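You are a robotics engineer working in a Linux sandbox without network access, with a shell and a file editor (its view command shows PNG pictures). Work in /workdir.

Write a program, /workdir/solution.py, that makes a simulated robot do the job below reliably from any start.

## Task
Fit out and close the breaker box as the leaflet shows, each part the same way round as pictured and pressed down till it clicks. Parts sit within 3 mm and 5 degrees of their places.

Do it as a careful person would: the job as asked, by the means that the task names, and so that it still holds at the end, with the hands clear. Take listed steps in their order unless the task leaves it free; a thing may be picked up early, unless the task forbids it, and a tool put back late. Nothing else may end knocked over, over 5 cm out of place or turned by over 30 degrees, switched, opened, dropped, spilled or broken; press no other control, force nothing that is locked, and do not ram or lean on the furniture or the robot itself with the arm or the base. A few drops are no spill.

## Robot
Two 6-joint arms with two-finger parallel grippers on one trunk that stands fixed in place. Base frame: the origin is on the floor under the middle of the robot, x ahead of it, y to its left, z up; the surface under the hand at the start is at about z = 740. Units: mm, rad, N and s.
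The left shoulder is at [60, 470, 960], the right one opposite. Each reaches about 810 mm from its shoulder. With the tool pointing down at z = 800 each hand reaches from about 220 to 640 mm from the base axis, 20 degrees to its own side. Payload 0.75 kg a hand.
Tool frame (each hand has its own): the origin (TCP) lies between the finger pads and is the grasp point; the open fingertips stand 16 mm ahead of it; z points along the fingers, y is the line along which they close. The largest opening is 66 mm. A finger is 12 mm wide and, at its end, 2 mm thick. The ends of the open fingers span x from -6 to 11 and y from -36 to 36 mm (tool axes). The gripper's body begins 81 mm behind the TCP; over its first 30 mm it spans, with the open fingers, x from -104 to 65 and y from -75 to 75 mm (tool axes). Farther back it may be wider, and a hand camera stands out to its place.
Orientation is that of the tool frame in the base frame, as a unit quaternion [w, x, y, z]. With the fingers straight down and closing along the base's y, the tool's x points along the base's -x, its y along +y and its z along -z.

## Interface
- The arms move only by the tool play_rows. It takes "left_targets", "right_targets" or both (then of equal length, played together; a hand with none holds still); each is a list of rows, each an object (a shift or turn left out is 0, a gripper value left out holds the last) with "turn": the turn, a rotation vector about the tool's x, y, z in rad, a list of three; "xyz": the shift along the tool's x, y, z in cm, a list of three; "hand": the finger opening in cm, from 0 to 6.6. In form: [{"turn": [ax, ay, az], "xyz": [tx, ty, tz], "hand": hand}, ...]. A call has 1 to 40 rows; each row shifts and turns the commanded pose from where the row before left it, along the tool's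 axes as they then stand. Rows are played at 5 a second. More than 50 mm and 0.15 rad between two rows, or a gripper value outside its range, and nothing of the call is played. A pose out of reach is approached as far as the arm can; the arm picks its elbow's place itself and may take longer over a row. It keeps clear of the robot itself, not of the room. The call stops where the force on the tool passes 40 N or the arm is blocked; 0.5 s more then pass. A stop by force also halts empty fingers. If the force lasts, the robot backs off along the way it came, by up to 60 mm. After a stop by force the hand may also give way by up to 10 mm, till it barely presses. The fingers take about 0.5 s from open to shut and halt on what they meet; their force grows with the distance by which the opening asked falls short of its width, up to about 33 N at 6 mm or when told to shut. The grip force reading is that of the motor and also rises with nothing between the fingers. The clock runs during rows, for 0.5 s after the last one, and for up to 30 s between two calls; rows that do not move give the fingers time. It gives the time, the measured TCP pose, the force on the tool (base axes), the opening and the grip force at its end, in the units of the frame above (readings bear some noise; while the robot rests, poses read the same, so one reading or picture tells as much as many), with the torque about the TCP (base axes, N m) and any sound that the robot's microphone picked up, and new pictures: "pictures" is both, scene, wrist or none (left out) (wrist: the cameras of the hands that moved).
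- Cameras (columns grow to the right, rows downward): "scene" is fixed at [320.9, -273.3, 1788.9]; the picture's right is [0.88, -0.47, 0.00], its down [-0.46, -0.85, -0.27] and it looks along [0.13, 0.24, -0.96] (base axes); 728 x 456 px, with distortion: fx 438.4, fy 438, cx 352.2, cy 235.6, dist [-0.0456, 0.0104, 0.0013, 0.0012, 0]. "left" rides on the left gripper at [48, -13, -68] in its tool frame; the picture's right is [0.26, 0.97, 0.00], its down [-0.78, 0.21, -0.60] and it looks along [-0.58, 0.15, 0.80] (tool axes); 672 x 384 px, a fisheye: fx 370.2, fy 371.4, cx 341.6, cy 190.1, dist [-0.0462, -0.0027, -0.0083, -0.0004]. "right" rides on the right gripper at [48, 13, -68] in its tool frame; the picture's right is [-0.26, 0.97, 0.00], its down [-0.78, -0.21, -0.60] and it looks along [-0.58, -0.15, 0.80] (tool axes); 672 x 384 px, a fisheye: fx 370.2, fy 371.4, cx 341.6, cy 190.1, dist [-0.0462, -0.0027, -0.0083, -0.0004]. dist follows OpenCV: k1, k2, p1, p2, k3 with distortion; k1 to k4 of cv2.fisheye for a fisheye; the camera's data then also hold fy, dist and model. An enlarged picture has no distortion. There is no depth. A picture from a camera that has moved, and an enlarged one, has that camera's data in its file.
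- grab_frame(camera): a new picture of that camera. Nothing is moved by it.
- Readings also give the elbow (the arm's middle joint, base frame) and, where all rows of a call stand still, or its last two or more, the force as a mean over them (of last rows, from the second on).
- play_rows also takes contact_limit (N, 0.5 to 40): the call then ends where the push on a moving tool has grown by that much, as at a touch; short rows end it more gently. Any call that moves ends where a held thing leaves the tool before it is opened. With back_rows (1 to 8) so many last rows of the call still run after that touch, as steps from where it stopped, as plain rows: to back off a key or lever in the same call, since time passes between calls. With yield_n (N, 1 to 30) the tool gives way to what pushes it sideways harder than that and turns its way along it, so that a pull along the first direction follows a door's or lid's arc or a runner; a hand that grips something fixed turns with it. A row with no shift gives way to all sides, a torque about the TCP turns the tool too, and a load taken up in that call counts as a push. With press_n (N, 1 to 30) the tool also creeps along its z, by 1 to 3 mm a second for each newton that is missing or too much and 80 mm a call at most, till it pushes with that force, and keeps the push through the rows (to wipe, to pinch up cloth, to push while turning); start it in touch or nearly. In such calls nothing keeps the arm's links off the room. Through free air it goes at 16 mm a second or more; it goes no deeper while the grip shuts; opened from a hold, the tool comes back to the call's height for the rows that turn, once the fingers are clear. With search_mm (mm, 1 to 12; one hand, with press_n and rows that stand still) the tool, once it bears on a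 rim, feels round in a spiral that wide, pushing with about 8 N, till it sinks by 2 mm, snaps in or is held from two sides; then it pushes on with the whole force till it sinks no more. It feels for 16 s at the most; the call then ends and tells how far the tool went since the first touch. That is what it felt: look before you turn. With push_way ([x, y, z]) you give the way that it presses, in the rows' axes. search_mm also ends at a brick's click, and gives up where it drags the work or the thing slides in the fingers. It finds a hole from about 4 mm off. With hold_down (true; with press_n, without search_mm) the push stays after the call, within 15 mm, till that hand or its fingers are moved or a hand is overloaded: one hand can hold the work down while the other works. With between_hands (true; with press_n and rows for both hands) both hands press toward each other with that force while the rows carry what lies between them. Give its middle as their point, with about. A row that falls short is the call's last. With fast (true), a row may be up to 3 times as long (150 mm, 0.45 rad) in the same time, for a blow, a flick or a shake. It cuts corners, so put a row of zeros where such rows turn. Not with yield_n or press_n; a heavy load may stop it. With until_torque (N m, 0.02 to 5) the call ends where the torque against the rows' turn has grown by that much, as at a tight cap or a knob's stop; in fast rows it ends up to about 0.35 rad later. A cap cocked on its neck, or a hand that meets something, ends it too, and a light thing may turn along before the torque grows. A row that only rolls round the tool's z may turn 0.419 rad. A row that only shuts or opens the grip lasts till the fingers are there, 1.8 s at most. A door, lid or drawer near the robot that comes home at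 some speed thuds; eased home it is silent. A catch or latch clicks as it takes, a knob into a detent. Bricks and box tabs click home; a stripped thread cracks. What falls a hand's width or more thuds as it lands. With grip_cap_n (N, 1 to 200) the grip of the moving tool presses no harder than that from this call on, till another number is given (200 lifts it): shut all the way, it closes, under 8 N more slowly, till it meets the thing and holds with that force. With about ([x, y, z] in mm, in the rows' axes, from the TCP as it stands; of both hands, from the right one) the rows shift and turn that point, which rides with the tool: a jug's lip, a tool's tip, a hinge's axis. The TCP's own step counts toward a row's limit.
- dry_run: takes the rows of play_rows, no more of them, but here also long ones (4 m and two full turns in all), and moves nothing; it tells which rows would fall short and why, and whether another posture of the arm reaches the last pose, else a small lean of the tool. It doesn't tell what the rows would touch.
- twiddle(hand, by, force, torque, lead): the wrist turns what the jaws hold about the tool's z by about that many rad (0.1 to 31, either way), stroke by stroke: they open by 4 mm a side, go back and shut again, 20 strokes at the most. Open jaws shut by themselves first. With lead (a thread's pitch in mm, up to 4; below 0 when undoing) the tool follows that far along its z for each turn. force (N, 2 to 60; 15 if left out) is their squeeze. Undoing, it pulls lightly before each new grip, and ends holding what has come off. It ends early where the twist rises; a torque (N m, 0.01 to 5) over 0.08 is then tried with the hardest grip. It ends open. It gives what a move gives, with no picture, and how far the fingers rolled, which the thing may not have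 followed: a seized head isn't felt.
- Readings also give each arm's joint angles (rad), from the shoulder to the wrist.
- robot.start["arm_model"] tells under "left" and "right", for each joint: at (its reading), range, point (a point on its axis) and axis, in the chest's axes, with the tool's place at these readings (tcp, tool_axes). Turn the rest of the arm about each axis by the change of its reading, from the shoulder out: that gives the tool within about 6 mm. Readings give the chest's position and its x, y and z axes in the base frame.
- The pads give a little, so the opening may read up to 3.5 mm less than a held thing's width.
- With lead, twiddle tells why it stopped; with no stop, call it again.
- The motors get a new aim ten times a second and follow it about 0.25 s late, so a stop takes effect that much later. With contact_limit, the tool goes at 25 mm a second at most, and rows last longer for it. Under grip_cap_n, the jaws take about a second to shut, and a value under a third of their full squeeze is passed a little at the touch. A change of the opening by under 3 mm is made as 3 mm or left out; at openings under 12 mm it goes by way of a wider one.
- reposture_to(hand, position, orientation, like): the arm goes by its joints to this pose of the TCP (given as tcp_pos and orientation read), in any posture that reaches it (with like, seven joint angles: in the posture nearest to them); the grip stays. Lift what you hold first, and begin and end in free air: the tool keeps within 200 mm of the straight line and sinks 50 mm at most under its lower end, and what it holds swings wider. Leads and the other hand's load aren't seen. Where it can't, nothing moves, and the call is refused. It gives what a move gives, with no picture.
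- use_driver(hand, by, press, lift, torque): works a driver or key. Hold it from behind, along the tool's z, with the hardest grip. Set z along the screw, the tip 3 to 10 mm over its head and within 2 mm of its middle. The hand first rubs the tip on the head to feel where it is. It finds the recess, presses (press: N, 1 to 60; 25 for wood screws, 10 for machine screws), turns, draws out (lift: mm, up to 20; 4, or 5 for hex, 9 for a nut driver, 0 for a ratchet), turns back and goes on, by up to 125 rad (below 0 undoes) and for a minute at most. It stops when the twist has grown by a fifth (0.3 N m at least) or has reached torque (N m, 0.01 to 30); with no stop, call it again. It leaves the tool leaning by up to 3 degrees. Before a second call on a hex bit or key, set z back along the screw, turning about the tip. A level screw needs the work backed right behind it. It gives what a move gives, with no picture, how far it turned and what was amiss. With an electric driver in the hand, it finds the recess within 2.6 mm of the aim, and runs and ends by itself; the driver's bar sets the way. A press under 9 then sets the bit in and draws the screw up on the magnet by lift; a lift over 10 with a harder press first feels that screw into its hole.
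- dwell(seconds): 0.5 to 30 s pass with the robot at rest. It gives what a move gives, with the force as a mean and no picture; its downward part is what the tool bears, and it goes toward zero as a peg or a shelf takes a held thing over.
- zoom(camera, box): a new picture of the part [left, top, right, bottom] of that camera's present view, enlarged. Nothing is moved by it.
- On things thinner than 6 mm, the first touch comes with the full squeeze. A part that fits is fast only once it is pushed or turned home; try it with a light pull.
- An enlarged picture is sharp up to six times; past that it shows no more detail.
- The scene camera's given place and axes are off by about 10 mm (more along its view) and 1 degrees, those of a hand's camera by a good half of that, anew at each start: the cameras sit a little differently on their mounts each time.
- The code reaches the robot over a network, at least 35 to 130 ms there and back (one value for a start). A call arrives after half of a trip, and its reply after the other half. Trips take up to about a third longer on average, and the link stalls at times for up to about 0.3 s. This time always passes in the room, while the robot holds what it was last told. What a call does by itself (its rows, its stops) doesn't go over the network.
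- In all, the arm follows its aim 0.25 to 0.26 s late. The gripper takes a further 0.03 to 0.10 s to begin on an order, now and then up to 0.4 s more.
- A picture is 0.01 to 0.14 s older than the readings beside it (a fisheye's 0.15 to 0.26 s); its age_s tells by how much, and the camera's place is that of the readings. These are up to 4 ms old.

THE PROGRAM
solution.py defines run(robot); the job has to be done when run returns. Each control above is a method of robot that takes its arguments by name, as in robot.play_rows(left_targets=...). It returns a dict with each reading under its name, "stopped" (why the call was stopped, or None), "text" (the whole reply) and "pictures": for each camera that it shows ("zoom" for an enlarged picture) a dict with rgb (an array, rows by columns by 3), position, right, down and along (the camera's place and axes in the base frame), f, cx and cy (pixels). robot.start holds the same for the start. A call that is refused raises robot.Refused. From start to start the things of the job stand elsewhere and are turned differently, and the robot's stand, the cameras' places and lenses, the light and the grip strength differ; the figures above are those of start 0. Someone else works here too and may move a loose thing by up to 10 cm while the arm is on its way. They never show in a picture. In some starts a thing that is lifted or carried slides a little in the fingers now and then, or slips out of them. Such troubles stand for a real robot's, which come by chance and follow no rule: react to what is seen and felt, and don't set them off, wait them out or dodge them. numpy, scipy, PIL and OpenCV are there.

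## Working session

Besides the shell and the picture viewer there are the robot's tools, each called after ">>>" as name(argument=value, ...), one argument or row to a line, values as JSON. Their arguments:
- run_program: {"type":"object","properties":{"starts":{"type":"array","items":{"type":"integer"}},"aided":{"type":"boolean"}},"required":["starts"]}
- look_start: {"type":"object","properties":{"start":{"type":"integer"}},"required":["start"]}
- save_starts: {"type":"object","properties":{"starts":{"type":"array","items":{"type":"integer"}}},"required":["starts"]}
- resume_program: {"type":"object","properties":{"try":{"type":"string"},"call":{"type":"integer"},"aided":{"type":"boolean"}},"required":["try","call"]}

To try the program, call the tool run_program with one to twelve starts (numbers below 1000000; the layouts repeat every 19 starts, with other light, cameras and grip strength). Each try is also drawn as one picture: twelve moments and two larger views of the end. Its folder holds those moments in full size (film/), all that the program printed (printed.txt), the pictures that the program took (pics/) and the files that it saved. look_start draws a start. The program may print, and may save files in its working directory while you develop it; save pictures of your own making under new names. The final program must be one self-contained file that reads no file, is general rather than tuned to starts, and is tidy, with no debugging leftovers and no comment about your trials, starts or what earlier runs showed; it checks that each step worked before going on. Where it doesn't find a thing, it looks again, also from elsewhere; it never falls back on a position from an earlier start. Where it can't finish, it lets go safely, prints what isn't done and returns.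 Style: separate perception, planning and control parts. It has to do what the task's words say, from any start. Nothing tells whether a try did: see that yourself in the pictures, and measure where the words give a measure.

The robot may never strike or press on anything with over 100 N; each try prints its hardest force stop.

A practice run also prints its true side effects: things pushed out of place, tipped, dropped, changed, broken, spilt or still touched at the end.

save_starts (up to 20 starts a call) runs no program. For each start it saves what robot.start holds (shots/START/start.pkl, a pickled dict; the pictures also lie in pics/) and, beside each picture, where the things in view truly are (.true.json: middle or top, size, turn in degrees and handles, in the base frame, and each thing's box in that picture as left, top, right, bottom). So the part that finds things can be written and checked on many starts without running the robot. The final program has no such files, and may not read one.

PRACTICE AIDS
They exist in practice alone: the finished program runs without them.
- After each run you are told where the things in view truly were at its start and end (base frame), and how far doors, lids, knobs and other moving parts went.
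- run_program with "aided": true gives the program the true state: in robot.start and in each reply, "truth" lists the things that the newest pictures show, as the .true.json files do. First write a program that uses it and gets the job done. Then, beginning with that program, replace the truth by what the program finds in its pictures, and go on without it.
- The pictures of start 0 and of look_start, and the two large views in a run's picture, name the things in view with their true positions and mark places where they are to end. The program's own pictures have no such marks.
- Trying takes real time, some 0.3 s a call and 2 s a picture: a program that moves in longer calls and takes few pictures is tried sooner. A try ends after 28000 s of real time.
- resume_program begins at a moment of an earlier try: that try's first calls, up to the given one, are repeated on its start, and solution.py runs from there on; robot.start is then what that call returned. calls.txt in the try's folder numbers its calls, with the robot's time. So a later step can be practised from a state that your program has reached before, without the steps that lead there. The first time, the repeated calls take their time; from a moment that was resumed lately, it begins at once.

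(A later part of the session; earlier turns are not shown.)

```bash
cd /workdir && cat src/d_*.py
```

```text
# ======================================================================================
# Perception: fitting models to pictures
# ======================================================================================

# Each material's hue as (log red/green, log blue/green), its scatter in hue and in saturation,
# and the range of its log brightness.
COLOURS = {MAT: (-0.325, -0.02, 0.035, 0.04, 3.3, 5.2), WOOD: (0.155, -0.47, 0.04, 0.06, 3.6, 5.6),
           PINE: (0.02, -0.17, 0.035, 0.04, 4.1, 5.7), WHITE: (-0.05, -0.01, 0.045, 0.04, 4.3, 6.0),
           DARK: (-0.03, -0.01, 0.07, 0.06, 2.0, 4.6), BLUE: (-0.72, 0.42, 0.12, 0.18, 3.2, 5.3),
           GREEN: (-0.88, -0.44, 0.07, 0.22, 3.4, 5.4), ORANGE: (0.6, -0.37, 0.13, 0.1, 3.6, 5.3),
           AMBER: (0.5, -1.05, 0.1, 0.2, 3.6, 5.4), RED: (1.08, -0.17, 0.1, 0.15, 2.8, 4.7),
           YELLOW: (0.09, -1.05, 0.07, 0.18, 3.9, 5.7), BRASS: (0.05, -0.3, 0.09, 0.25, 3.2, 5.6),
           GREY: (-0.05, 0.02, 0.07, 0.06, 2.2, 4.85), SHADE: (-0.05, -0.15, 0.2, 0.2, 2.0, 4.15)}
HUE_STEP, HUE_BINS, SHADE_STEP, SHADE_BINS = 0.02, 160, 0.15, 42
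GLARE = 0  # the code of an overexposed pixel


def colour_table():
    """For each material and each quantised colour: how well they go together (0 to 250)."""
    hues = (np.arange(HUE_BINS) - HUE_BINS // 2) * HUE_STEP
    a, b, shade = np.meshgrid(hues, hues, np.arange(SHADE_BINS) * SHADE_STEP, indexing='ij')
    table = np.full((OTHER + 1, a.size), 125, np.uint8)
    grain = 1.8 * np.exp(-shade)
    for material, (red, blue, across, along, darkest, brightest) in COLOURS.items():
        c, s = unit([red, blue])
        distance = ((((a - red) * c + (b - blue) * s) / np.hypot(along, grain)) ** 2
                    + (((a - red) * s - (b - blue) * c) / np.hypot(across, grain)) ** 2
                    + ((shade - np.clip(shade, darkest, brightest)) / 0.09) ** 2)
        table[material] = (250 / (1 + (distance / 7) ** 2)).ravel()
    table[[WHITE, PINE], GLARE] = 250
    return table


COLOUR_TABLE = colour_table()


def hue_and_shade(rgb):
    log = np.log(rgb.astype(np.float32) + 8)
    return cv2.transform(log, np.float32([[1, -1, 0], [0, -1, 1], [0, 1, 0]]))


def colour_codes(colours):
    hue = np.clip(colours[..., :2] / HUE_STEP + HUE_BINS // 2 + 0.5, 0, HUE_BINS - 1).astype(np.int32)
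    shade = np.clip(colours[..., 2] / SHADE_STEP + 0.5, 0, SHADE_BINS - 1).astype(np.int32)
    return (hue[..., 0] * HUE_BINS + hue[..., 1]) * SHADE_BINS + shade


def colour_cast(colours, guess):
    """A picture's cast and exposure: the shift that makes mat, wood and white look as they should."""
    colours = colours[::8, ::8].reshape(-1, 3)
    if guess is None:
        def fit(cast):
            return np.log(COLOUR_TABLE[[[MAT], [WOOD], [WHITE]], colour_codes(colours - cast)].mean(1)
                          + 5).sum() - 4 * np.dot(cast, cast)
        shifts = np.arange(-0.24, 0.25, 0.03)
        guess = np.array(max(itertools.product(shifts, shifts, [0]), key=fit))
    mat = colours[np.linalg.norm((colours - guess)[:, :2] - COLOURS[MAT][:2], axis=1) < 0.08]
    if len(mat) < 0.05 * len(colours):
        return guess
    return np.r_[np.median(mat[:, :2], axis=0) - COLOURS[MAT][:2], np.percentile(mat[:, 2], 70) - 4.86]


class Frame:
    """A pose relative to a parent frame (None: the board), with the solids that it carries."""

    def __init__(self, local, parent=None, solids=()):
        self.local, self.parent, self.solids = local, parent, list(solids)

    @property
    def world(self):
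        return self.local if self.parent is None else self.parent.world @ self.local

    def chain(self):
        return [self] + (self.parent.chain() if self.parent else [])

    def attach(self, parent):
        self.local = self.world if parent is None else inv(parent.world) @ self.world
        self.parent = parent


class Camera(Frame):
    tint = None


def camera_pose(picture):
    axes = np.stack([picture['right'], picture['down'], picture['along']], axis=1)
    return pose(picture['position'], Rotation.from_matrix(axes).as_matrix())


def sample(image, pixels):
    flat = pixels.reshape(len(pixels), -1, 2).astype(np.float32)
    values = cv2.remap(image, flat, None, cv2.INTER_LINEAR, borderMode=cv2.BORDER_REPLICATE)
    return values.reshape(pixels.shape[:-1] + image.shape[2:])


class Outline:
    """Points on the visible edges of some bodies in one view."""

    def __init__(self, view, bodies, **columns):
        self.view, self.bodies, self.columns = view, bodies, columns
        self.__dict__.update(columns)

    def __len__(self):
        return len(self.owner)

    def only(self, keep):
        return Outline(self.view, self.bodies, **{k: v[keep] for k, v in self.columns.items()})

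    def in_camera(self):
        to_camera = inv(self.view.camera.world)
        poses = np.array([to_camera @ b.world for b in self.bodies])[self.owner]
        return np.einsum('nij,nj->ni', poses[:, :3, :3], self.point) + poses[:, :3, 3]

    def sway(self, frame):
        """For each point 1, -1 or 0: it moves in the picture with, against or not with the frame."""
        carried = np.array([frame in b.chain() for b in self.bodies], int)
        return carried[self.owner] - (frame in self.view.camera.chain())

    def jacobian(self, frames):
        """Motion of the points across their edges (pixels) for steps of the frames."""
        p = self.in_camera()
        slope = np.c_[self.normal, -(self.normal * p[:, :2]).sum(1) / p[:, 2]] * (self.view.f / p[:, 2:])
        blocks = []
        for frame in frames:
            to_frame = inv(frame.world) @ self.view.camera.world
            s = slope @ to_frame[:3, :3].T
            blocks.append(np.c_[s, np.cross(apply(to_frame, p), s)] * self.sway(frame)[:, None])
        return np.hstack(blocks)


class View:
    """An undistorted picture and the frame of the camera that took it."""

    def __init__(self, picture, camera):
        self.camera, self.rgb = camera, picture['rgb']
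        self.f, self.centre = picture['f'], np.array([picture['cx'], picture['cy']])
        self.size = np.array(self.rgb.shape[1::-1])
        smooth = cv2.GaussianBlur(self.rgb.astype(np.float32), (0, 0), 0.8)
        log, colours = np.log(smooth + 20), hue_and_shade(smooth)
        self.gradient = [cv2.Sobel(log, -1, dx, 1 - dx, scale=1 / 8) for dx in (1, 0)]
        tint = colour_cast(colours, camera.tint)
        camera.tint = tint if camera.tint is None else 0.7 * camera.tint + 0.3 * tint
        colours -= np.float32(np.r_[tint[:2], (tint[2] + camera.tint[2]) / 2])
        self.codes = colour_codes(colours)
        self.codes[cv2.inRange(smooth, (238, 238, 215), (256,) * 3) > 0] = GLARE

    def likeness(self, materials, pixels):
        """How well the colours at the pixels go with the materials."""
        u, v = (np.clip(pixels[..., i] + 0.5, 0, self.size[i] - 1).astype(int) for i in (0, 1))
        return COLOUR_TABLE[materials, self.codes[v, u]] * np.float32(1 / 250)

    def pixels(self, in_camera):
        return self.centre + self.f * in_camera[..., :2] / np.maximum(in_camera[..., 2:], 1)

    def project(self, points):
        return self.pixels(apply(inv(self.camera.world), points))

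    def rays(self, pixels):
        return np.concatenate([(pixels - self.centre) / self.f, np.ones_like(pixels[..., :1])], -1)

    def on_plane(self, pixels, height):
        camera = self.camera.world
        rays = self.rays(np.asarray(pixels, float)) @ camera[:3, :3].T
        return camera[:3, 3] + rays * (height - camera[2, 3]) / rays[..., 2:]

    def shows(self, pixels, margin=0):
        return ((pixels >= margin) & (pixels <= self.size - 1 - margin)).all(-1)

    def placed(self, bodies):
        """The solids that reach into the picture, in the camera's frame."""
        to_camera, result = inv(self.camera.world), []
        for index, body in enumerate(bodies):
            a = to_camera @ body.world
            for solid in body.solids:
                vertices = apply(a, solid.vertices)
                pixels = self.pixels(vertices)
                low, high = pixels.min(0), pixels.max(0)
                if vertices[:, 2].max() > 5 and (high > 0).all() and (low < self.size).all():
                    normals = solid.planes[:, :3] @ a[:3, :3].T
                    result.append((index, solid, vertices, normals,
                                   solid.planes[:, 3] - normals @ a[:3, 3], low, high))
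        return result

    def cast(self, placed, pixels):
        """For each pixel: the nearest solid's index (-1: none), its depth and its normal."""
        rays, u, v = self.rays(pixels), pixels[:, 0], pixels[:, 1]
        hit, depth, facing = np.full(len(u), -1), np.full(len(u), 1e5), np.zeros((len(u), 3))
        for k, (_, _, _, normals, heights, low, high) in enumerate(placed):
            near = np.flatnonzero((u >= low[0]) & (u <= high[0]) & (v >= low[1]) & (v <= high[1]))
            if not len(near):
                continue
            slope = rays[near] @ normals.T
            t = -heights / np.where(slope == 0, 1e-12, slope)
            entering = np.where(slope < 0, t, -1e9)
            first, last = entering.max(1), np.where(slope < 0, 1e9, t).min(1)
            good = (first < last) & (first > 0) & (first < depth[near])
            near = near[good]
            hit[near], depth[near], facing[near] = k, first[good], normals[entering[good].argmax(1)]
        return hit, depth, facing

    def outline(self, bodies, traced, spacing=6):
        """Points along those edges of the traced bodies that show between unlike surfaces."""
        placed = self.placed(bodies)
        ends, local, source = [np.zeros((0, 2, 3))], [np.zeros((0, 2, 3))], [np.zeros(0, int)]
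        for k, (index, solid, vertices, _, heights, _, _) in enumerate(placed):
            if bodies[index] in traced:
                edges = solid.edges[(heights[solid.edges[:, 2:]] > 0).any(1), :2]
                ends.append(vertices[edges])
                local.append(solid.vertices[edges])
                source.append(np.full(len(edges), k))
        ends, local, source = map(np.concatenate, (ends, local, source))
        along = ends[:, 1] - ends[:, 0]
        middle = ends.mean(1)
        extent = np.linalg.norm(np.cross(along, middle), axis=1) / (middle ** 2).sum(1) * self.f
        counts = np.minimum(np.round(extent / spacing), 150).astype(int)
        edge = np.repeat(np.arange(len(ends)), counts)
        share = ((np.arange(len(edge)) - (np.cumsum(counts) - counts)[edge] + 0.5) / counts[edge])[:, None]
        points = ends[edge, 0] + share * along[edge]
        keep = (points[:, 2] > 20) & self.shows(self.pixels(points), 4)
        edge, share, points = edge[keep], share[keep], points[keep]
        pixels = self.pixels(points)
        normal = unit(np.cross(points, along[edge])[:, :2])
        hit, depth, facing = (a.reshape(3, len(edge), *a.shape[1:]) for a in self.cast(
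            placed, np.concatenate([pixels - 0.7 * normal, pixels + 0.7 * normal, pixels])))
        visible = (depth[2] > points[:, 2] - 0.3) & (hit[:2] == source[edge]).any(0)
        hit, depth = hit[:2], depth[:2]
        materials = np.array([p[1].material for p in placed] + [OTHER])[hit]
        unlike = ((materials[0] != materials[1]) | ((facing[0] * facing[1]).sum(1) < 0.6)
                  | (np.ptp(depth, axis=0) > 2 + 8 * points[:, 2] / self.f))
        owner = np.array([p[0] for p in placed] + [0], int)[source[edge]]
        return Outline(self, bodies, owner=owner, edge=edge, normal=normal, sides=materials.T,
                       solid=np.array([p[1] for p in placed] + [None])[source[edge]],
                       point=local[edge, 0] * (1 - share) + local[edge, 1] * share).only(visible & unlike)

    def strength(self, outline, pixels):
        """How much the picture looks like the outline's edges (0 to 1), and the bare contrast."""
        gu, gv = (sample(g, pixels) for g in self.gradient)
        nu, nv = (outline.normal[:, i, None, None] for i in (0, 1))
        across, along = gu * nu + gv * nv, gu * nv - gv * nu
        contrast = np.sqrt(np.maximum((across ** 2).sum(-1) - 3 * (along ** 2).sum(-1), 0))
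        result = contrast / (contrast + np.where(outline.sides[:, :1] == outline.sides[:, 1:], 0.04, 0.08))
        for side, away in enumerate((-2.5, 2.5)):
            like = self.likeness(outline.sides[:, side, None], pixels + away * outline.normal[:, None])
            result *= 0.35 + 0.65 * maximum_filter1d(like, 3)
        return result, contrast

    def match(self, outline, reach):
        """Offset (pixels) from each point to the likeliest edge across it, and a weight."""
        offsets = np.arange(-reach - 1, reach + 1.1, 0.5 if reach < 5 else 1.0)
        pixels = self.pixels(outline.in_camera())[:, None] + offsets[:, None] * outline.normal[:, None]
        raw = np.stack(self.strength(outline, pixels), -1)
        total, count = raw.copy(), np.ones((len(raw), 1, 1))
        for lag in (1, 2):
            same = (outline.edge[lag:] == outline.edge[:-lag])[:, None, None]
            total[lag:] += same * raw[:-lag]
            total[:-lag] += same * raw[lag:]
            count[lag:] += same
            count[:-lag] += same
        score, contrast = np.moveaxis(total / count, -1, 0)
        left, mid, right = contrast[:, :-2], contrast[:, 1:-1], contrast[:, 2:]
        peaks = score[:, 1:-1] * (mid >= left) * (mid > right)
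        best = (peaks * np.exp(-0.7 * (offsets[1:-1] / reach) ** 2)).argmax(1)
        a, b, c, weight = (s[np.arange(len(best)), best] for s in (left, mid, right, peaks))
        fine = np.clip(0.5 * (a - c) / np.minimum(a - 2 * b + c, -1e-6), -0.5, 0.5)
        return offsets[best + 1] + fine * (offsets[1] - offsets[0]), weight

    def grid(self, step, low=(0, 0), high=(1e4, 1e4)):
        """Pixels (row, column, 2) at even steps within a box."""
        low, high = np.maximum(low, 0), np.minimum(high, self.size - 1)
        return np.stack(np.meshgrid(*[np.arange(a, b, step) for a, b in zip(low, high)]), -1).astype(float)


def align(view, bodies, frame, covariance, rounds=7, tries=1500):
    """Moves a frame that carries the view's camera till the colours roughly fit the bodies."""
    rng = np.random.default_rng(0)
    placed, grid = view.placed(bodies), view.grid(4)
    pixels = grid[::2, ::2].reshape(-1, 2)
    hit, depth, _ = view.cast(placed, pixels)
    materials = np.array([OTHER if frame in bodies[p[0]].chain() else p[1].material
                          for p in placed] + [OTHER])[hit]
    present = [m for m in np.unique(materials) if m not in (OTHER, BRASS, DARK, GREY)]
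    if not present:
        return
    chosen = [rng.permutation(np.flatnonzero(materials == m)) for m in present]
    chosen = np.concatenate([c[:int(3 * np.sqrt(len(c)))] for c in chosen])
    layer = np.searchsorted(present, materials[chosen])
    mount = inv(frame.world) @ view.camera.world
    points = apply(mount, view.rays(pixels[chosen]) * depth[chosen, None])
    maps = [view.likeness(m, grid) for m in present]
    mean, scatter, stiffness = np.zeros(6), covariance * 1.5, np.linalg.inv(covariance)
    for _ in range(rounds):
        steps = rng.multivariate_normal(mean, scatter, tries)
        moved = (points - steps[:, None, :3]) @ Rotation.from_rotvec(steps[:, 3:]).as_matrix()
        at = view.pixels(apply(inv(mount), moved)) / 4
        blur = np.clip(0.15 * np.median(at.std(0)), 0.6, 5)
        stack = np.array([cv2.GaussianBlur(m, (0, 0), blur) for m in maps])
        u, v = (np.clip(at[..., i] + 0.5, 0, stack.shape[2 - i] - 1).astype(int) for i in (0, 1))
        score = stack[layer, v, u].mean(1) - 0.001 * ((steps @ stiffness) * steps).sum(1)
        best = steps[np.argsort(-score)[:tries // 50]]
        mean, scatter = best[:10].mean(0), np.cov(best.T) + 0.08 * scatter
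    frame.local = nudged(frame.local, mean)


def refine(views, bodies, traced, priors, reaches=(8, 5, 3, 2), spacing=6):
    """Moves the frames in priors {frame: (mean, covariance)} till the edges fit the views.

    Returns the information matrix that the pictures give about these frames.
    """
    frames = list(priors)
    stiffness = block_diag(*[np.linalg.inv(priors[f][1]) for f in frames])
    information = np.zeros_like(stiffness)
    for stage, reach in enumerate(reaches):
        if stage % 2 == 0:
            outlines = [o for o in (v.outline(bodies, traced, spacing) for v in views) if len(o)]
        if not outlines:
            break
        jacobian = np.vstack([o.jacobian(frames) for o in outlines])
        offset, weight = np.hstack([o.view.match(o, reach) for o in outlines])
        weight = weight * np.hstack([np.bincount(o.edge)[o.edge] ** -0.4 for o in outlines])
        pull = np.hstack([difference(f.local, priors[f][0]) for f in frames])
        step = np.zeros(len(pull))
        for width in reach * np.array([1, 0.6, 0.4, 0.3]):
            w = weight / (1 + ((offset - jacobian @ step) / width) ** 2) ** 2 / max(width, 0.8) ** 2
            information = jacobian.T @ (w[:, None] * jacobian)
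            step = np.linalg.solve(information + stiffness, jacobian.T @ (w * offset) + stiffness @ pull)
        for frame, part in zip(frames, step.reshape(-1, 6)):
            frame.local = nudged(frame.local, part)
    return information


def agreement(views, bodies, traced, spacing=6):
    """Mean edge strength along the traced bodies' outlines, and the number of points on them."""
    scores = [np.zeros(0)]
    for view in views:
        outline = view.outline(bodies, traced, spacing)
        if len(outline):
            offset, weight = view.match(outline, 2)
            scores.append(weight * np.exp(-(offset / 1.5) ** 2))
    scores = np.concatenate(scores)
    return scores.sum() / (len(scores) + 3), len(scores)
```

```bash
cd /workdir && cat src/e_*.py src/f_*.py
```

```text
# ======================================================================================
# Perception: finding parts
# ======================================================================================

class Relief:
    """The height of everything on the table, cell by cell."""

    CELL, LOW, SIZE = 1.5, np.array([-420, -660]), (560, 880)

    def __init__(self, bodies, heights=None):
        self.heights = np.full(self.SIZE, -8, np.float32) if heights is None else heights.copy()
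        for body in bodies:
            placed = body.world
            for solid in body.solids:
                self.add(solid, placed)

    def add(self, solid, placed):
        cells = (apply(placed, solid.vertices)[:, :2] - self.LOW) / self.CELL
        (i, j), (k, m) = np.clip(np.ceil([cells.min(0), cells.max(0)]), 0, self.SIZE).astype(int)
        normals = solid.planes[:, :3] @ placed[:3, :3].T
        x, y = self.LOW[0] + self.CELL * np.arange(i, k)[:, None], self.LOW[1] + self.CELL * np.arange(j, m)
        top, bottom = 1e4, -1e4
        for (a, b, c), d in zip(normals, solid.planes[:, 3] - normals @ placed[:3, 3]):
            z = -(a * x + b * y + d) / (c + 1e-9)
            top, bottom = (np.minimum(top, z), bottom) if c > -1e-9 else (top, np.maximum(bottom, z))
        np.maximum(self.heights[i:k, j:m], np.where(top >= bottom, top, -8), out=self.heights[i:k, j:m])

    @classmethod
    def cells(cls, x, y):
        i, j = (np.clip((v - np.float32(cls.LOW[n])) / cls.CELL + 0.5, 0, cls.SIZE[n] - 1).astype(np.int32)
                for n, v in enumerate((x, y)))
        return i * cls.SIZE[1] + j

    @classmethod
    def places(cls):
        return cls.LOW + cls.CELL * np.indices(cls.SIZE, np.float32).transpose(1, 2, 0)

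    def widened(self, by):
        return cv2.dilate(self.heights, disc(by / self.CELL))

    def without_ridges(self):
        return cv2.morphologyEx(self.heights, cv2.MORPH_OPEN, disc(2))


def disc(radius):
    offsets = np.arange(-int(radius), int(radius) + 1)
    return np.uint8(np.hypot(offsets[:, None], offsets) <= radius + 0.3)


class Evidence:
    """What a view shows that the known bodies do not account for."""

    def __init__(self, view, bodies, step=3):
        self.view, self.step, self.grid = view, step, view.grid(step)
        placed = view.placed(bodies)
        hit, depth, facing = view.cast(placed, self.grid.reshape(-1, 2))
        self.depth = np.float32(depth.reshape(self.grid.shape[:2]))
        self.materials = np.array([p[1].material for p in placed] + [WOOD])[hit].reshape(self.depth.shape)
        upright = (facing @ view.camera.world[2, :3] < 0.5).reshape(self.depth.shape) & (self.materials != WOOD)
        self.explained = np.maximum.reduce([self.materials == OTHER, view.likeness(self.materials, self.grid),
                                            upright * view.likeness(SHADE, self.grid)])
        self.maps = {}

    def gain(self, material, blur):
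        """For each cell, the worth of covering it with a lit face and with one that may be in shade."""
        if (material, blur) not in self.maps:
            lit = self.view.likeness(material, self.grid) * (1 - 0.5 * self.explained) - 0.15 - 0.35 * self.explained
            shaded = np.maximum(lit, 0.8 * self.view.likeness(SHADE, self.grid) - 0.6)
            self.maps[material, blur] = [cv2.GaussianBlur(g, (0, 0), blur).ravel() for g in (lit, shaded)]
        return self.maps[material, blur]

    def edges(self, blur):
        """For each of eight directions: how near each cell is to an edge that runs that way."""
        if blur not in self.maps:
            gu, gv = self.view.gradient
            uu, uv, vv = (cv2.blur(cv2.transform(p, np.ones((1, 3))), (self.step | 1,) * 2)[::self.step, ::self.step]
                          [:self.depth.shape[0], :self.depth.shape[1]] for p in (gu * gu, gu * gv, gv * gv))
            layers = []
            for angle in np.arange(8) * np.float32(np.pi / 8):
                across = np.float32(np.sin(angle) ** 2 * uu - np.sin(2 * angle) * uv + np.cos(angle) ** 2 * vv)
                contrast = np.sqrt(np.maximum(6 * across - 5 * (uu + vv), 0))
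                layers.append(cv2.GaussianBlur(cv2.dilate(contrast / (contrast + 0.1), disc(blur)), (0, 0), blur))
            self.maps[blur] = np.reshape(layers, (8, -1))
        return self.maps[blur]

    def cells(self, in_camera, points):
        """For each pose and point: its cell in the grid, whether it shows there, and its ray."""
        x, y, z = apply_all(in_camera, points)
        x, y, (rows, columns) = x / np.maximum(z, 1), y / np.maximum(z, 1), self.depth.shape
        u, v = (np.float32(self.view.f / self.step) * c + np.float32(middle / self.step + 0.5)
                for c, middle in zip((x, y), self.view.centre))
        inside = (u >= 0) & (u < columns) & (v >= 0) & (v < rows)
        cells = (v.astype(np.int32) * columns + u.astype(np.int32)) * inside
        return cells, inside & (z < self.depth.ravel()[cells] + 6), x, y

    def viewpoints(self, shape, poses):
        in_camera = inv(self.view.camera.world) @ poses
        eye = -np.einsum('nji,nj->ni', in_camera[:, :3, :3], in_camera[:, :3, 3]) - shape.middle
        return np.float32(in_camera), eye, (eye @ SIGHT_LINES.T).argmax(1)

    def exposed(self, shape, poses):
        """For each pose and each point of the shape's faces: its cell, and how much of it shows."""
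        in_camera, eye, line = self.viewpoints(shape, poses)
        cells, shows, _, _ = self.cells(in_camera, shape.points)
        planes = np.c_[shape.normals, ((shape.middle - shape.points) * shape.normals).sum(1)]
        facing = np.float32(np.c_[eye, np.ones(len(eye))] / np.linalg.norm(eye, axis=1)[:, None]) @ np.float32(planes.T)
        return cells, shape.exposure[line] * np.maximum(facing, 0) * shows

    def colour_score(self, shape, poses, blur=0.6):
        """How much more of the picture is accounted for if the shape lies in each of the poses."""
        cells, weight = self.exposed(shape, poses)
        materials, layer = np.unique(shape.materials, return_inverse=True)
        gains = np.concatenate([self.gain(m, blur) for m in materials])
        layer = 2 * layer + (poses[:, 2, :3] @ shape.normals.T < 0.5)
        return (weight * gains[layer, cells]).sum(1) / (0.5 + 0.5 * weight.sum(1))

    def edge_score(self, shape, poses, blur):
        in_camera, _, line = self.viewpoints(shape, poses)
        cells, shows, x, y = self.cells(in_camera, shape.edge_points)
        dx, dy, dz = in_camera[:, :3, shape.edge_axes].transpose(1, 0, 2)
        direction = (np.arctan2(dy - y * dz, dx - x * dz) * (8 / np.pi) + 16.5).astype(np.int32) & 7
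        return (shape.edge_exposure[line] * np.where(shows, self.edges(blur)[direction, cells], 0.15)).sum(1)

    def score(self, shape, poses, blur=0.6):
        return self.colour_score(shape, poses, blur) + self.edge_score(shape, poses, blur)

    def support(self, part):
        """The share of the part that shows, how well its colours fit, and how well all round it does."""
        placed, shape = self.view.placed([part]), part.shape
        hit, depth, facing = self.view.cast(placed, self.grid.reshape(-1, 2))
        shows = (hit >= 0) & (depth < self.depth.ravel() + 6)
        if not shows.any():
            return 0, 0, 0
        materials, pixels = np.array([p[1].material for p in placed])[hit[shows]], self.grid.reshape(-1, 2)[shows]
        weight = np.where(facing[shows] @ self.view.camera.world[2, :3] < 0.5, 0.3, 1)
        like = self.view.likeness(materials, pixels)
        groups = [weight * (materials == m) for m in (shape.mark, shape.material)]
        inner, outer = (cv2.dilate(np.uint8(hit >= 0).reshape(self.depth.shape), disc(r)) for r in (3, 6))
        outline = cv2.convexHull(np.float32(self.view.project(apply(part.world, shape.corners))))
        return (min(shows.sum() * self.step ** 2 / cv2.contourArea(outline), 1),
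                min((w @ like + 0.2) / (w.sum() + 0.6) for w in groups),
                (self.explained * (outer - inner)).sum() / ((outer - inner).sum() + 1))

    def leads(self, shape, material, count):
        """Pixels at which one material of the shape may be, the likeliest first."""
        fresh = 1 - cv2.dilate(self.explained, disc(0.8))
        per_mm = self.view.f / self.step / np.percentile(self.depth, 25)

        def share(of, size):
            return cv2.GaussianBlur(fresh * self.view.likeness(of, self.grid), (0, 0), size * per_mm)

        size = np.sqrt(shape.areas[material] / 4)
        response = share(material, size / 5) - 0.8 * share(material, min(size, 50))
        response *= np.minimum(1, 8 * share(shape.material, shape.radius / 2))
        off_board = np.maximum(abs(self.view.on_plane(self.grid, 20)[..., :2] - (20, 0)) - (200, 430), 0)
        response *= np.exp(-((off_board / (60, 80)) ** 2).sum(-1))
        peaks = response >= cv2.dilate(response, disc(np.clip(size / 2, 12, 25) * per_mm))
        peaks &= response > max(0.015, 0.15 * response.max())
        return self.grid[peaks][np.argsort(-response[peaks])[:count]]


def lay_down(shape, poses, heights):
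    """The poses lowered onto the relief, and how far (rad) the part could still tip from each."""
    x, y, z = apply_all(poses, shape.skin)
    air = z - heights.ravel()[Relief.cells(x, y)]
    drop = air.min(1, keepdims=True)
    air, x, y = air - drop + 0.3, x - x.mean(1, keepdims=True), y - y.mean(1, keepdims=True)
    slopes = [(c * x + s * y) / air for c, s in ((1, 0), (0.5, 0.87), (-0.5, 0.87))]
    prop = np.min([np.minimum(s.max(1), -s.min(1)) for s in slopes], axis=0)
    return shifted(poses, -drop * Z), np.arctan2(1, np.maximum(prop, 1))


def search(shape, evidences, heights, seeds, shift, flat_rounds=0, pivot=None):
    """Lets each seed pose climb to a better score; returns the best few, the best first."""
    rng, pivot = np.random.default_rng(0), shape.middle if pivot is None else pivot
    for stage in range(flat_rounds + 6):
        brood, shrink = np.clip(800 // len(seeds), 8, 60), 0.72 ** stage
        poses = np.repeat(seeds, brood, 0)
        steps = rng.normal(size=(len(poses), 6)) * [shift, shift, 0, 7 * DEG, 7 * DEG, 12 * DEG] * shrink
        steps[::1 if stage < flat_rounds else 2, 3:5] = steps[::brood] = 0
        poses = pose(poses[:, :3] @ np.r_[pivot, 1] + steps[:, :3],
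                     Rotation.from_rotvec(steps[:, 3:]).as_matrix() @ poses[:, :3, :3]) @ pose(-pivot)
        poses, tipping = lay_down(shape, poses, heights)
        scores = np.mean([e.score(shape, poses, 1.5 if stage < 3 else 0.6) for e in evidences], 0)
        scores -= 0.4 * tipping + 0.4 * shape.oddness(poses)
        best = scores.reshape(-1, brood).argmax(1) + brood * np.arange(len(seeds))
        seeds = poses[best[np.argsort(-scores[best])[:max(len(seeds) * 3 // 5, 10)]]]
    return seeds


def guess_poses(shape, material, evidence, heights, pixel):
    """The best score for the shape with that material near a pixel, and the poses that come near it."""
    points, level = shape.points[shape.materials == material], 20
    centre = points.mean(0)
    for _ in range(3):
        seeds = pose(evidence.view.on_plane(pixel, level), shape.turns) @ pose(-centre)
        level = lay_down(shape, seeds, heights)[0][:, 2:3] @ np.r_[centre, 1]
    seeds = search(shape, [evidence], heights, seeds, 2 + points.std(0).max() / 3, 2, centre)
    return evidence.score(shape, seeds[:1])[0], seeds


def guess_stands(shape, evidence):
    """Scores and poses for the shape standing between each pair of the board's rails that fits it."""
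    pairs = [pose([x, y, 0], YAWS[::6]) for x, y, gap in STANDS if shape.material == WHITE and 0 < gap - shape.high[1] < 1.2]
    return [(evidence.score(shape, pair).max(), pair) for pair in pairs]


def unlike_poses(shape, poses, count):
    kept = []
    for candidate in poses:
        gaps = [apart(k, shape.nearest(candidate, k)) for k in kept]
        if all(shift > 2 or turn > 6 * DEG for shift, turn in gaps):
            kept.append(candidate)
    return kept[:count]


class Part(Frame):
    def __init__(self, shape, placed):
        super().__init__(placed, None, shape.solids)
        self.shape = shape
        self.close_up = None

    @property
    def middle(self):
        return apply(self.world, self.shape.middle)

    def leeway(self, shift, turn):
        """Covariance of the part's pose from deviations about its middle, along the board's axes."""
        carry = adjoint(inv(self.world) @ pose(self.middle))
        return carry @ spread(shift, turn) @ carry.T


def locate(part, views, others, heights, seeds, shift=3):
    """Fits a lying part to the views, starting from the seed poses.  Returns how well it fits."""
    shape, results = part.shape, []
    evidences = [Evidence(view, others) for view in views]
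    if shape.radius < 40:
        rolls = [rot(a * DEG * np.eye(3)[np.argmax(shape.high - shape.low)]) for a in range(30, 360, 30)]
        seeds = np.concatenate([seeds[:5], seeds[0] @ pose(shape.middle, rolls) @ pose(-shape.middle)])
    for start in unlike_poses(shape, search(shape, evidences, heights, seeds, shift), 6 if shape.radius < 40 else 3):
        part.local = start
        refine(views, others + [part], [part], {part: (start, part.leeway((2, 2, len(views)), (3, 3, 5)))}, spacing=4)
        edges = agreement(views, others + [part], [part], 4)[0]
        gain = np.mean([e.colour_score(shape, part.local[None])[0] for e in evidences])
        odd = 1.2 * lay_down(shape, start[None], heights)[1] + 0.4 * shape.oddness(part.local[None])
        results.append((gain + 3 * edges - odd[0], edges, part.local))
    _, edges, part.local = max(results, key=lambda r: r[0])
    shown, colours, surround = np.array([e.support(part) for e in evidences]).T
    trace('  fit', shown, colours, surround, edges)
    if shown.max() < 0.15 or colours[shown >= 0.15].min() < 0.3:
        return 0
    return edges * min(1, 0.4 + surround.max())


# ======================================================================================
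# Perception: the whole scene
# ======================================================================================

class Scene:
    """What lies where, as far as the cameras have shown it."""

    AREA = np.array([[-230, -540], [310, 500]])

    def __init__(self, robot):
        self.robot, self.lens = robot, robot.start['pictures']['scene']
        self.board = Frame(pose(), None, board_solids())
        self.base = Part(BASE, NEST)
        self.parts, self.arms = [self.base], []
        self.camera = Camera(shifted(camera_pose(self.lens), [-520, 0, -748]), Frame(pose()))
        self.fixtures = Relief([self.board]).heights

    @property
    def robot_pose(self):
        return self.camera.world @ inv(camera_pose(self.lens))

    def loose(self, shape=None):
        return [p for p in self.parts if p.parent is None and (p.shape is shape if shape else p is not self.base)]

    def bodies(self, without=None):
        things = [p for p in self.parts if without not in p.chain()]
        return [self.board] + things + [f for arm in self.arms for f in arm.fingers + arm.links]

    def relief(self, without=None):
        hands = {arm.hand for arm in self.arms} | {without}
        return Relief([p for p in self.parts if hands.isdisjoint(p.chain())], self.fixtures)

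    def zoom(self, low, high):
        """A picture from the scene camera of a block of space; None if that lies outside its view."""
        lens, size = self.lens, np.array(self.lens['rgb'].shape[1::-1])
        points = apply(inv(self.camera.world), list(itertools.product(*zip(low, high))))
        matrix = np.array([[lens['f'], 0, lens['cx']], [0, lens.get('fy', lens['f']), lens['cy']], [0, 0, 1]])
        pixels = cv2.projectPoints(points, 0 * X, 0 * X, matrix, np.array(lens.get('dist', np.zeros(5))))[0][:, 0]
        first, last = np.clip([pixels.min(0), pixels.max(0)], 0, size)
        if (last - first).min() < 8:
            return None
        extent = np.maximum(last - first, size / 6)
        first = np.clip((first + last - extent) / 2, 0, size - extent)
        return self.robot.zoom(camera='scene', box=[int(v) for v in (*first, *(first + extent))])['pictures']['zoom']

    def find_board(self):
        """Works out the scene camera's pose over the board."""
        origin, bodies = self.camera.parent, self.bodies()
        view = View(self.zoom((-260, -480, 0), (260, 480, 0)), self.camera)
        align(view, bodies, origin, spread((60, 60, 15), (1, 1, 2)))
        align(view, bodies, origin, spread(15, 1), 4)
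        views = [View(self.zoom((-170, y - 150, 0), (170, y + 150, 0)), self.camera) for y in (-280, 0, 280)]
        refine(views, bodies, bodies, {origin: (origin.local, spread(15, 1.5))}, (12, 8, 8, 5, 3, 2, 2))
        return agreement(views, bodies, [self.board])[0]

    def mosaic(self):
        """The table from the scene camera as if that looked straight down, a millimetre to a pixel."""
        (x0, y0), (x1, y1) = self.AREA
        x, y, height = self.camera.world[:3, 3]
        camera = Camera(pose([x, y, height], np.array([Y, X, -Z]).T))
        camera.tint = self.camera.tint
        rgb = np.zeros((x1 - x0, y1 - y0, 3), np.uint8)
        for rows, columns in itertools.product(np.array_split(np.arange(x0, x1), 2), np.array_split(np.arange(y0, y1), 4)):
            tile = self.zoom((rows[0], columns[0], 0), (rows[-1], columns[-1], 0))
            if tile is not None:
                points = apply(inv(self.camera.world), rows[:, None, None] * X + columns[:, None] * Y)
                pixels = tile['f'] * points[..., :2] / points[..., 2:] + (tile['cx'], tile['cy'])
                rgb[np.ix_(rows - x0, columns - y0)] = sample(tile['rgb'], pixels)
        return View({'rgb': rgb, 'f': height, 'cx': y - y0, 'cy': x - x0}, camera)

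    def missing(self, shape):
        return sum(s is shape for s, _ in LEAFLET) + (shape is BASE) - sum(p.shape is shape for p in self.parts)

    def discover(self, view):
        """Looks in a view for the parts that are not accounted for."""
        for shape in LARGEST_FIRST:
            for material in dict.fromkeys((shape.mark, shape.material)):
                if self.missing(shape):
                    self.parts += self.look_for(shape, material, view, self.missing(shape))

    def look_for(self, shape, material, view, count):
        heights, evidence, finds = self.relief().without_ridges(), Evidence(view, self.bodies(), 2), {}
        guesses = [guess_poses(shape, material, evidence, heights, pixel)
                   for pixel in evidence.leads(shape, material, count + 3)] + guess_stands(shape, evidence)
        for score, seeds in sorted(guesses, key=lambda guess: -guess[0]):
            trace('lead', shape.name, seeds[0][:3, 3].round(), score)
            if score < 0.4 or sum(fit > 0.15 + 0.25 * score for fit in finds.values()) >= count:
                break
            part = Part(shape, seeds[0])
            part.close_up = self.zoom(part.middle - shape.radius, part.middle + shape.radius * (X + Y))
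            views = [View(part.close_up, self.camera)] if part.close_up else []
            views += [view] if view.camera.parent or not views else []
            fit = locate(part, views, self.bodies(), heights, seeds)
            part.fit = fit  # DEV
            rivals = [other for other in finds if np.linalg.norm(other.middle - part.middle) < 0.6 * shape.radius]
            if fit > max([0.22] + [finds[other] for other in rivals]):
                finds = {other: finds[other] for other in finds if other not in rivals} | {part: fit}
        return sorted(finds, key=finds.get, reverse=True)[:count]

    def survey(self):
        view = self.mosaic()
        self.discover(view)
        self.map_surroundings(view)
        return view

    def map_surroundings(self, view):
        """Marks as tall whatever stands beside the board, what lies out of view, and the robot's stand."""
        evidence, places = Evidence(view, self.bodies(), 2), Relief.places()
        foreign = (evidence.explained < 0.2) & (view.likeness(SHADE, evidence.grid) < 0.5)
        foreign &= np.maximum(view.likeness(YELLOW, evidence.grid), view.likeness(PINE, evidence.grid)) <= view.likeness(
            WHITE, evidence.grid) + 0.1
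        x, y = np.moveaxis(view.on_plane(evidence.grid, 0)[..., :2], -1, 0)
        foreign &= (x > -190) & ((x > 175) | (abs(y) > 425))
        _, labels, stats, _ = cv2.connectedComponentsWithStats(cv2.morphologyEx(np.uint8(foreign), cv2.MORPH_OPEN, disc(2)))
        foreign = np.uint8((labels > 0) & (stats[labels, cv2.CC_STAT_AREA] > 400))
        foreign = sample(cv2.morphologyEx(foreign, cv2.MORPH_CLOSE, disc(10)), (places - self.AREA[0])[..., ::-1] / 2) > 0
        x = places[..., 0]
        foreign |= (x > -200) & ((places < self.AREA[0]) | (places > self.AREA[1])).any(-1)
        heights = np.where(foreign, 80 + 1.8 * np.maximum(x - 200, 0), -8)
        stand = apply(self.robot_pose, [210, 0, 845])
        heights[x < stand[0]] = stand[2]
        self.fixtures = Relief([self.board], np.float32(heights)).heights
```

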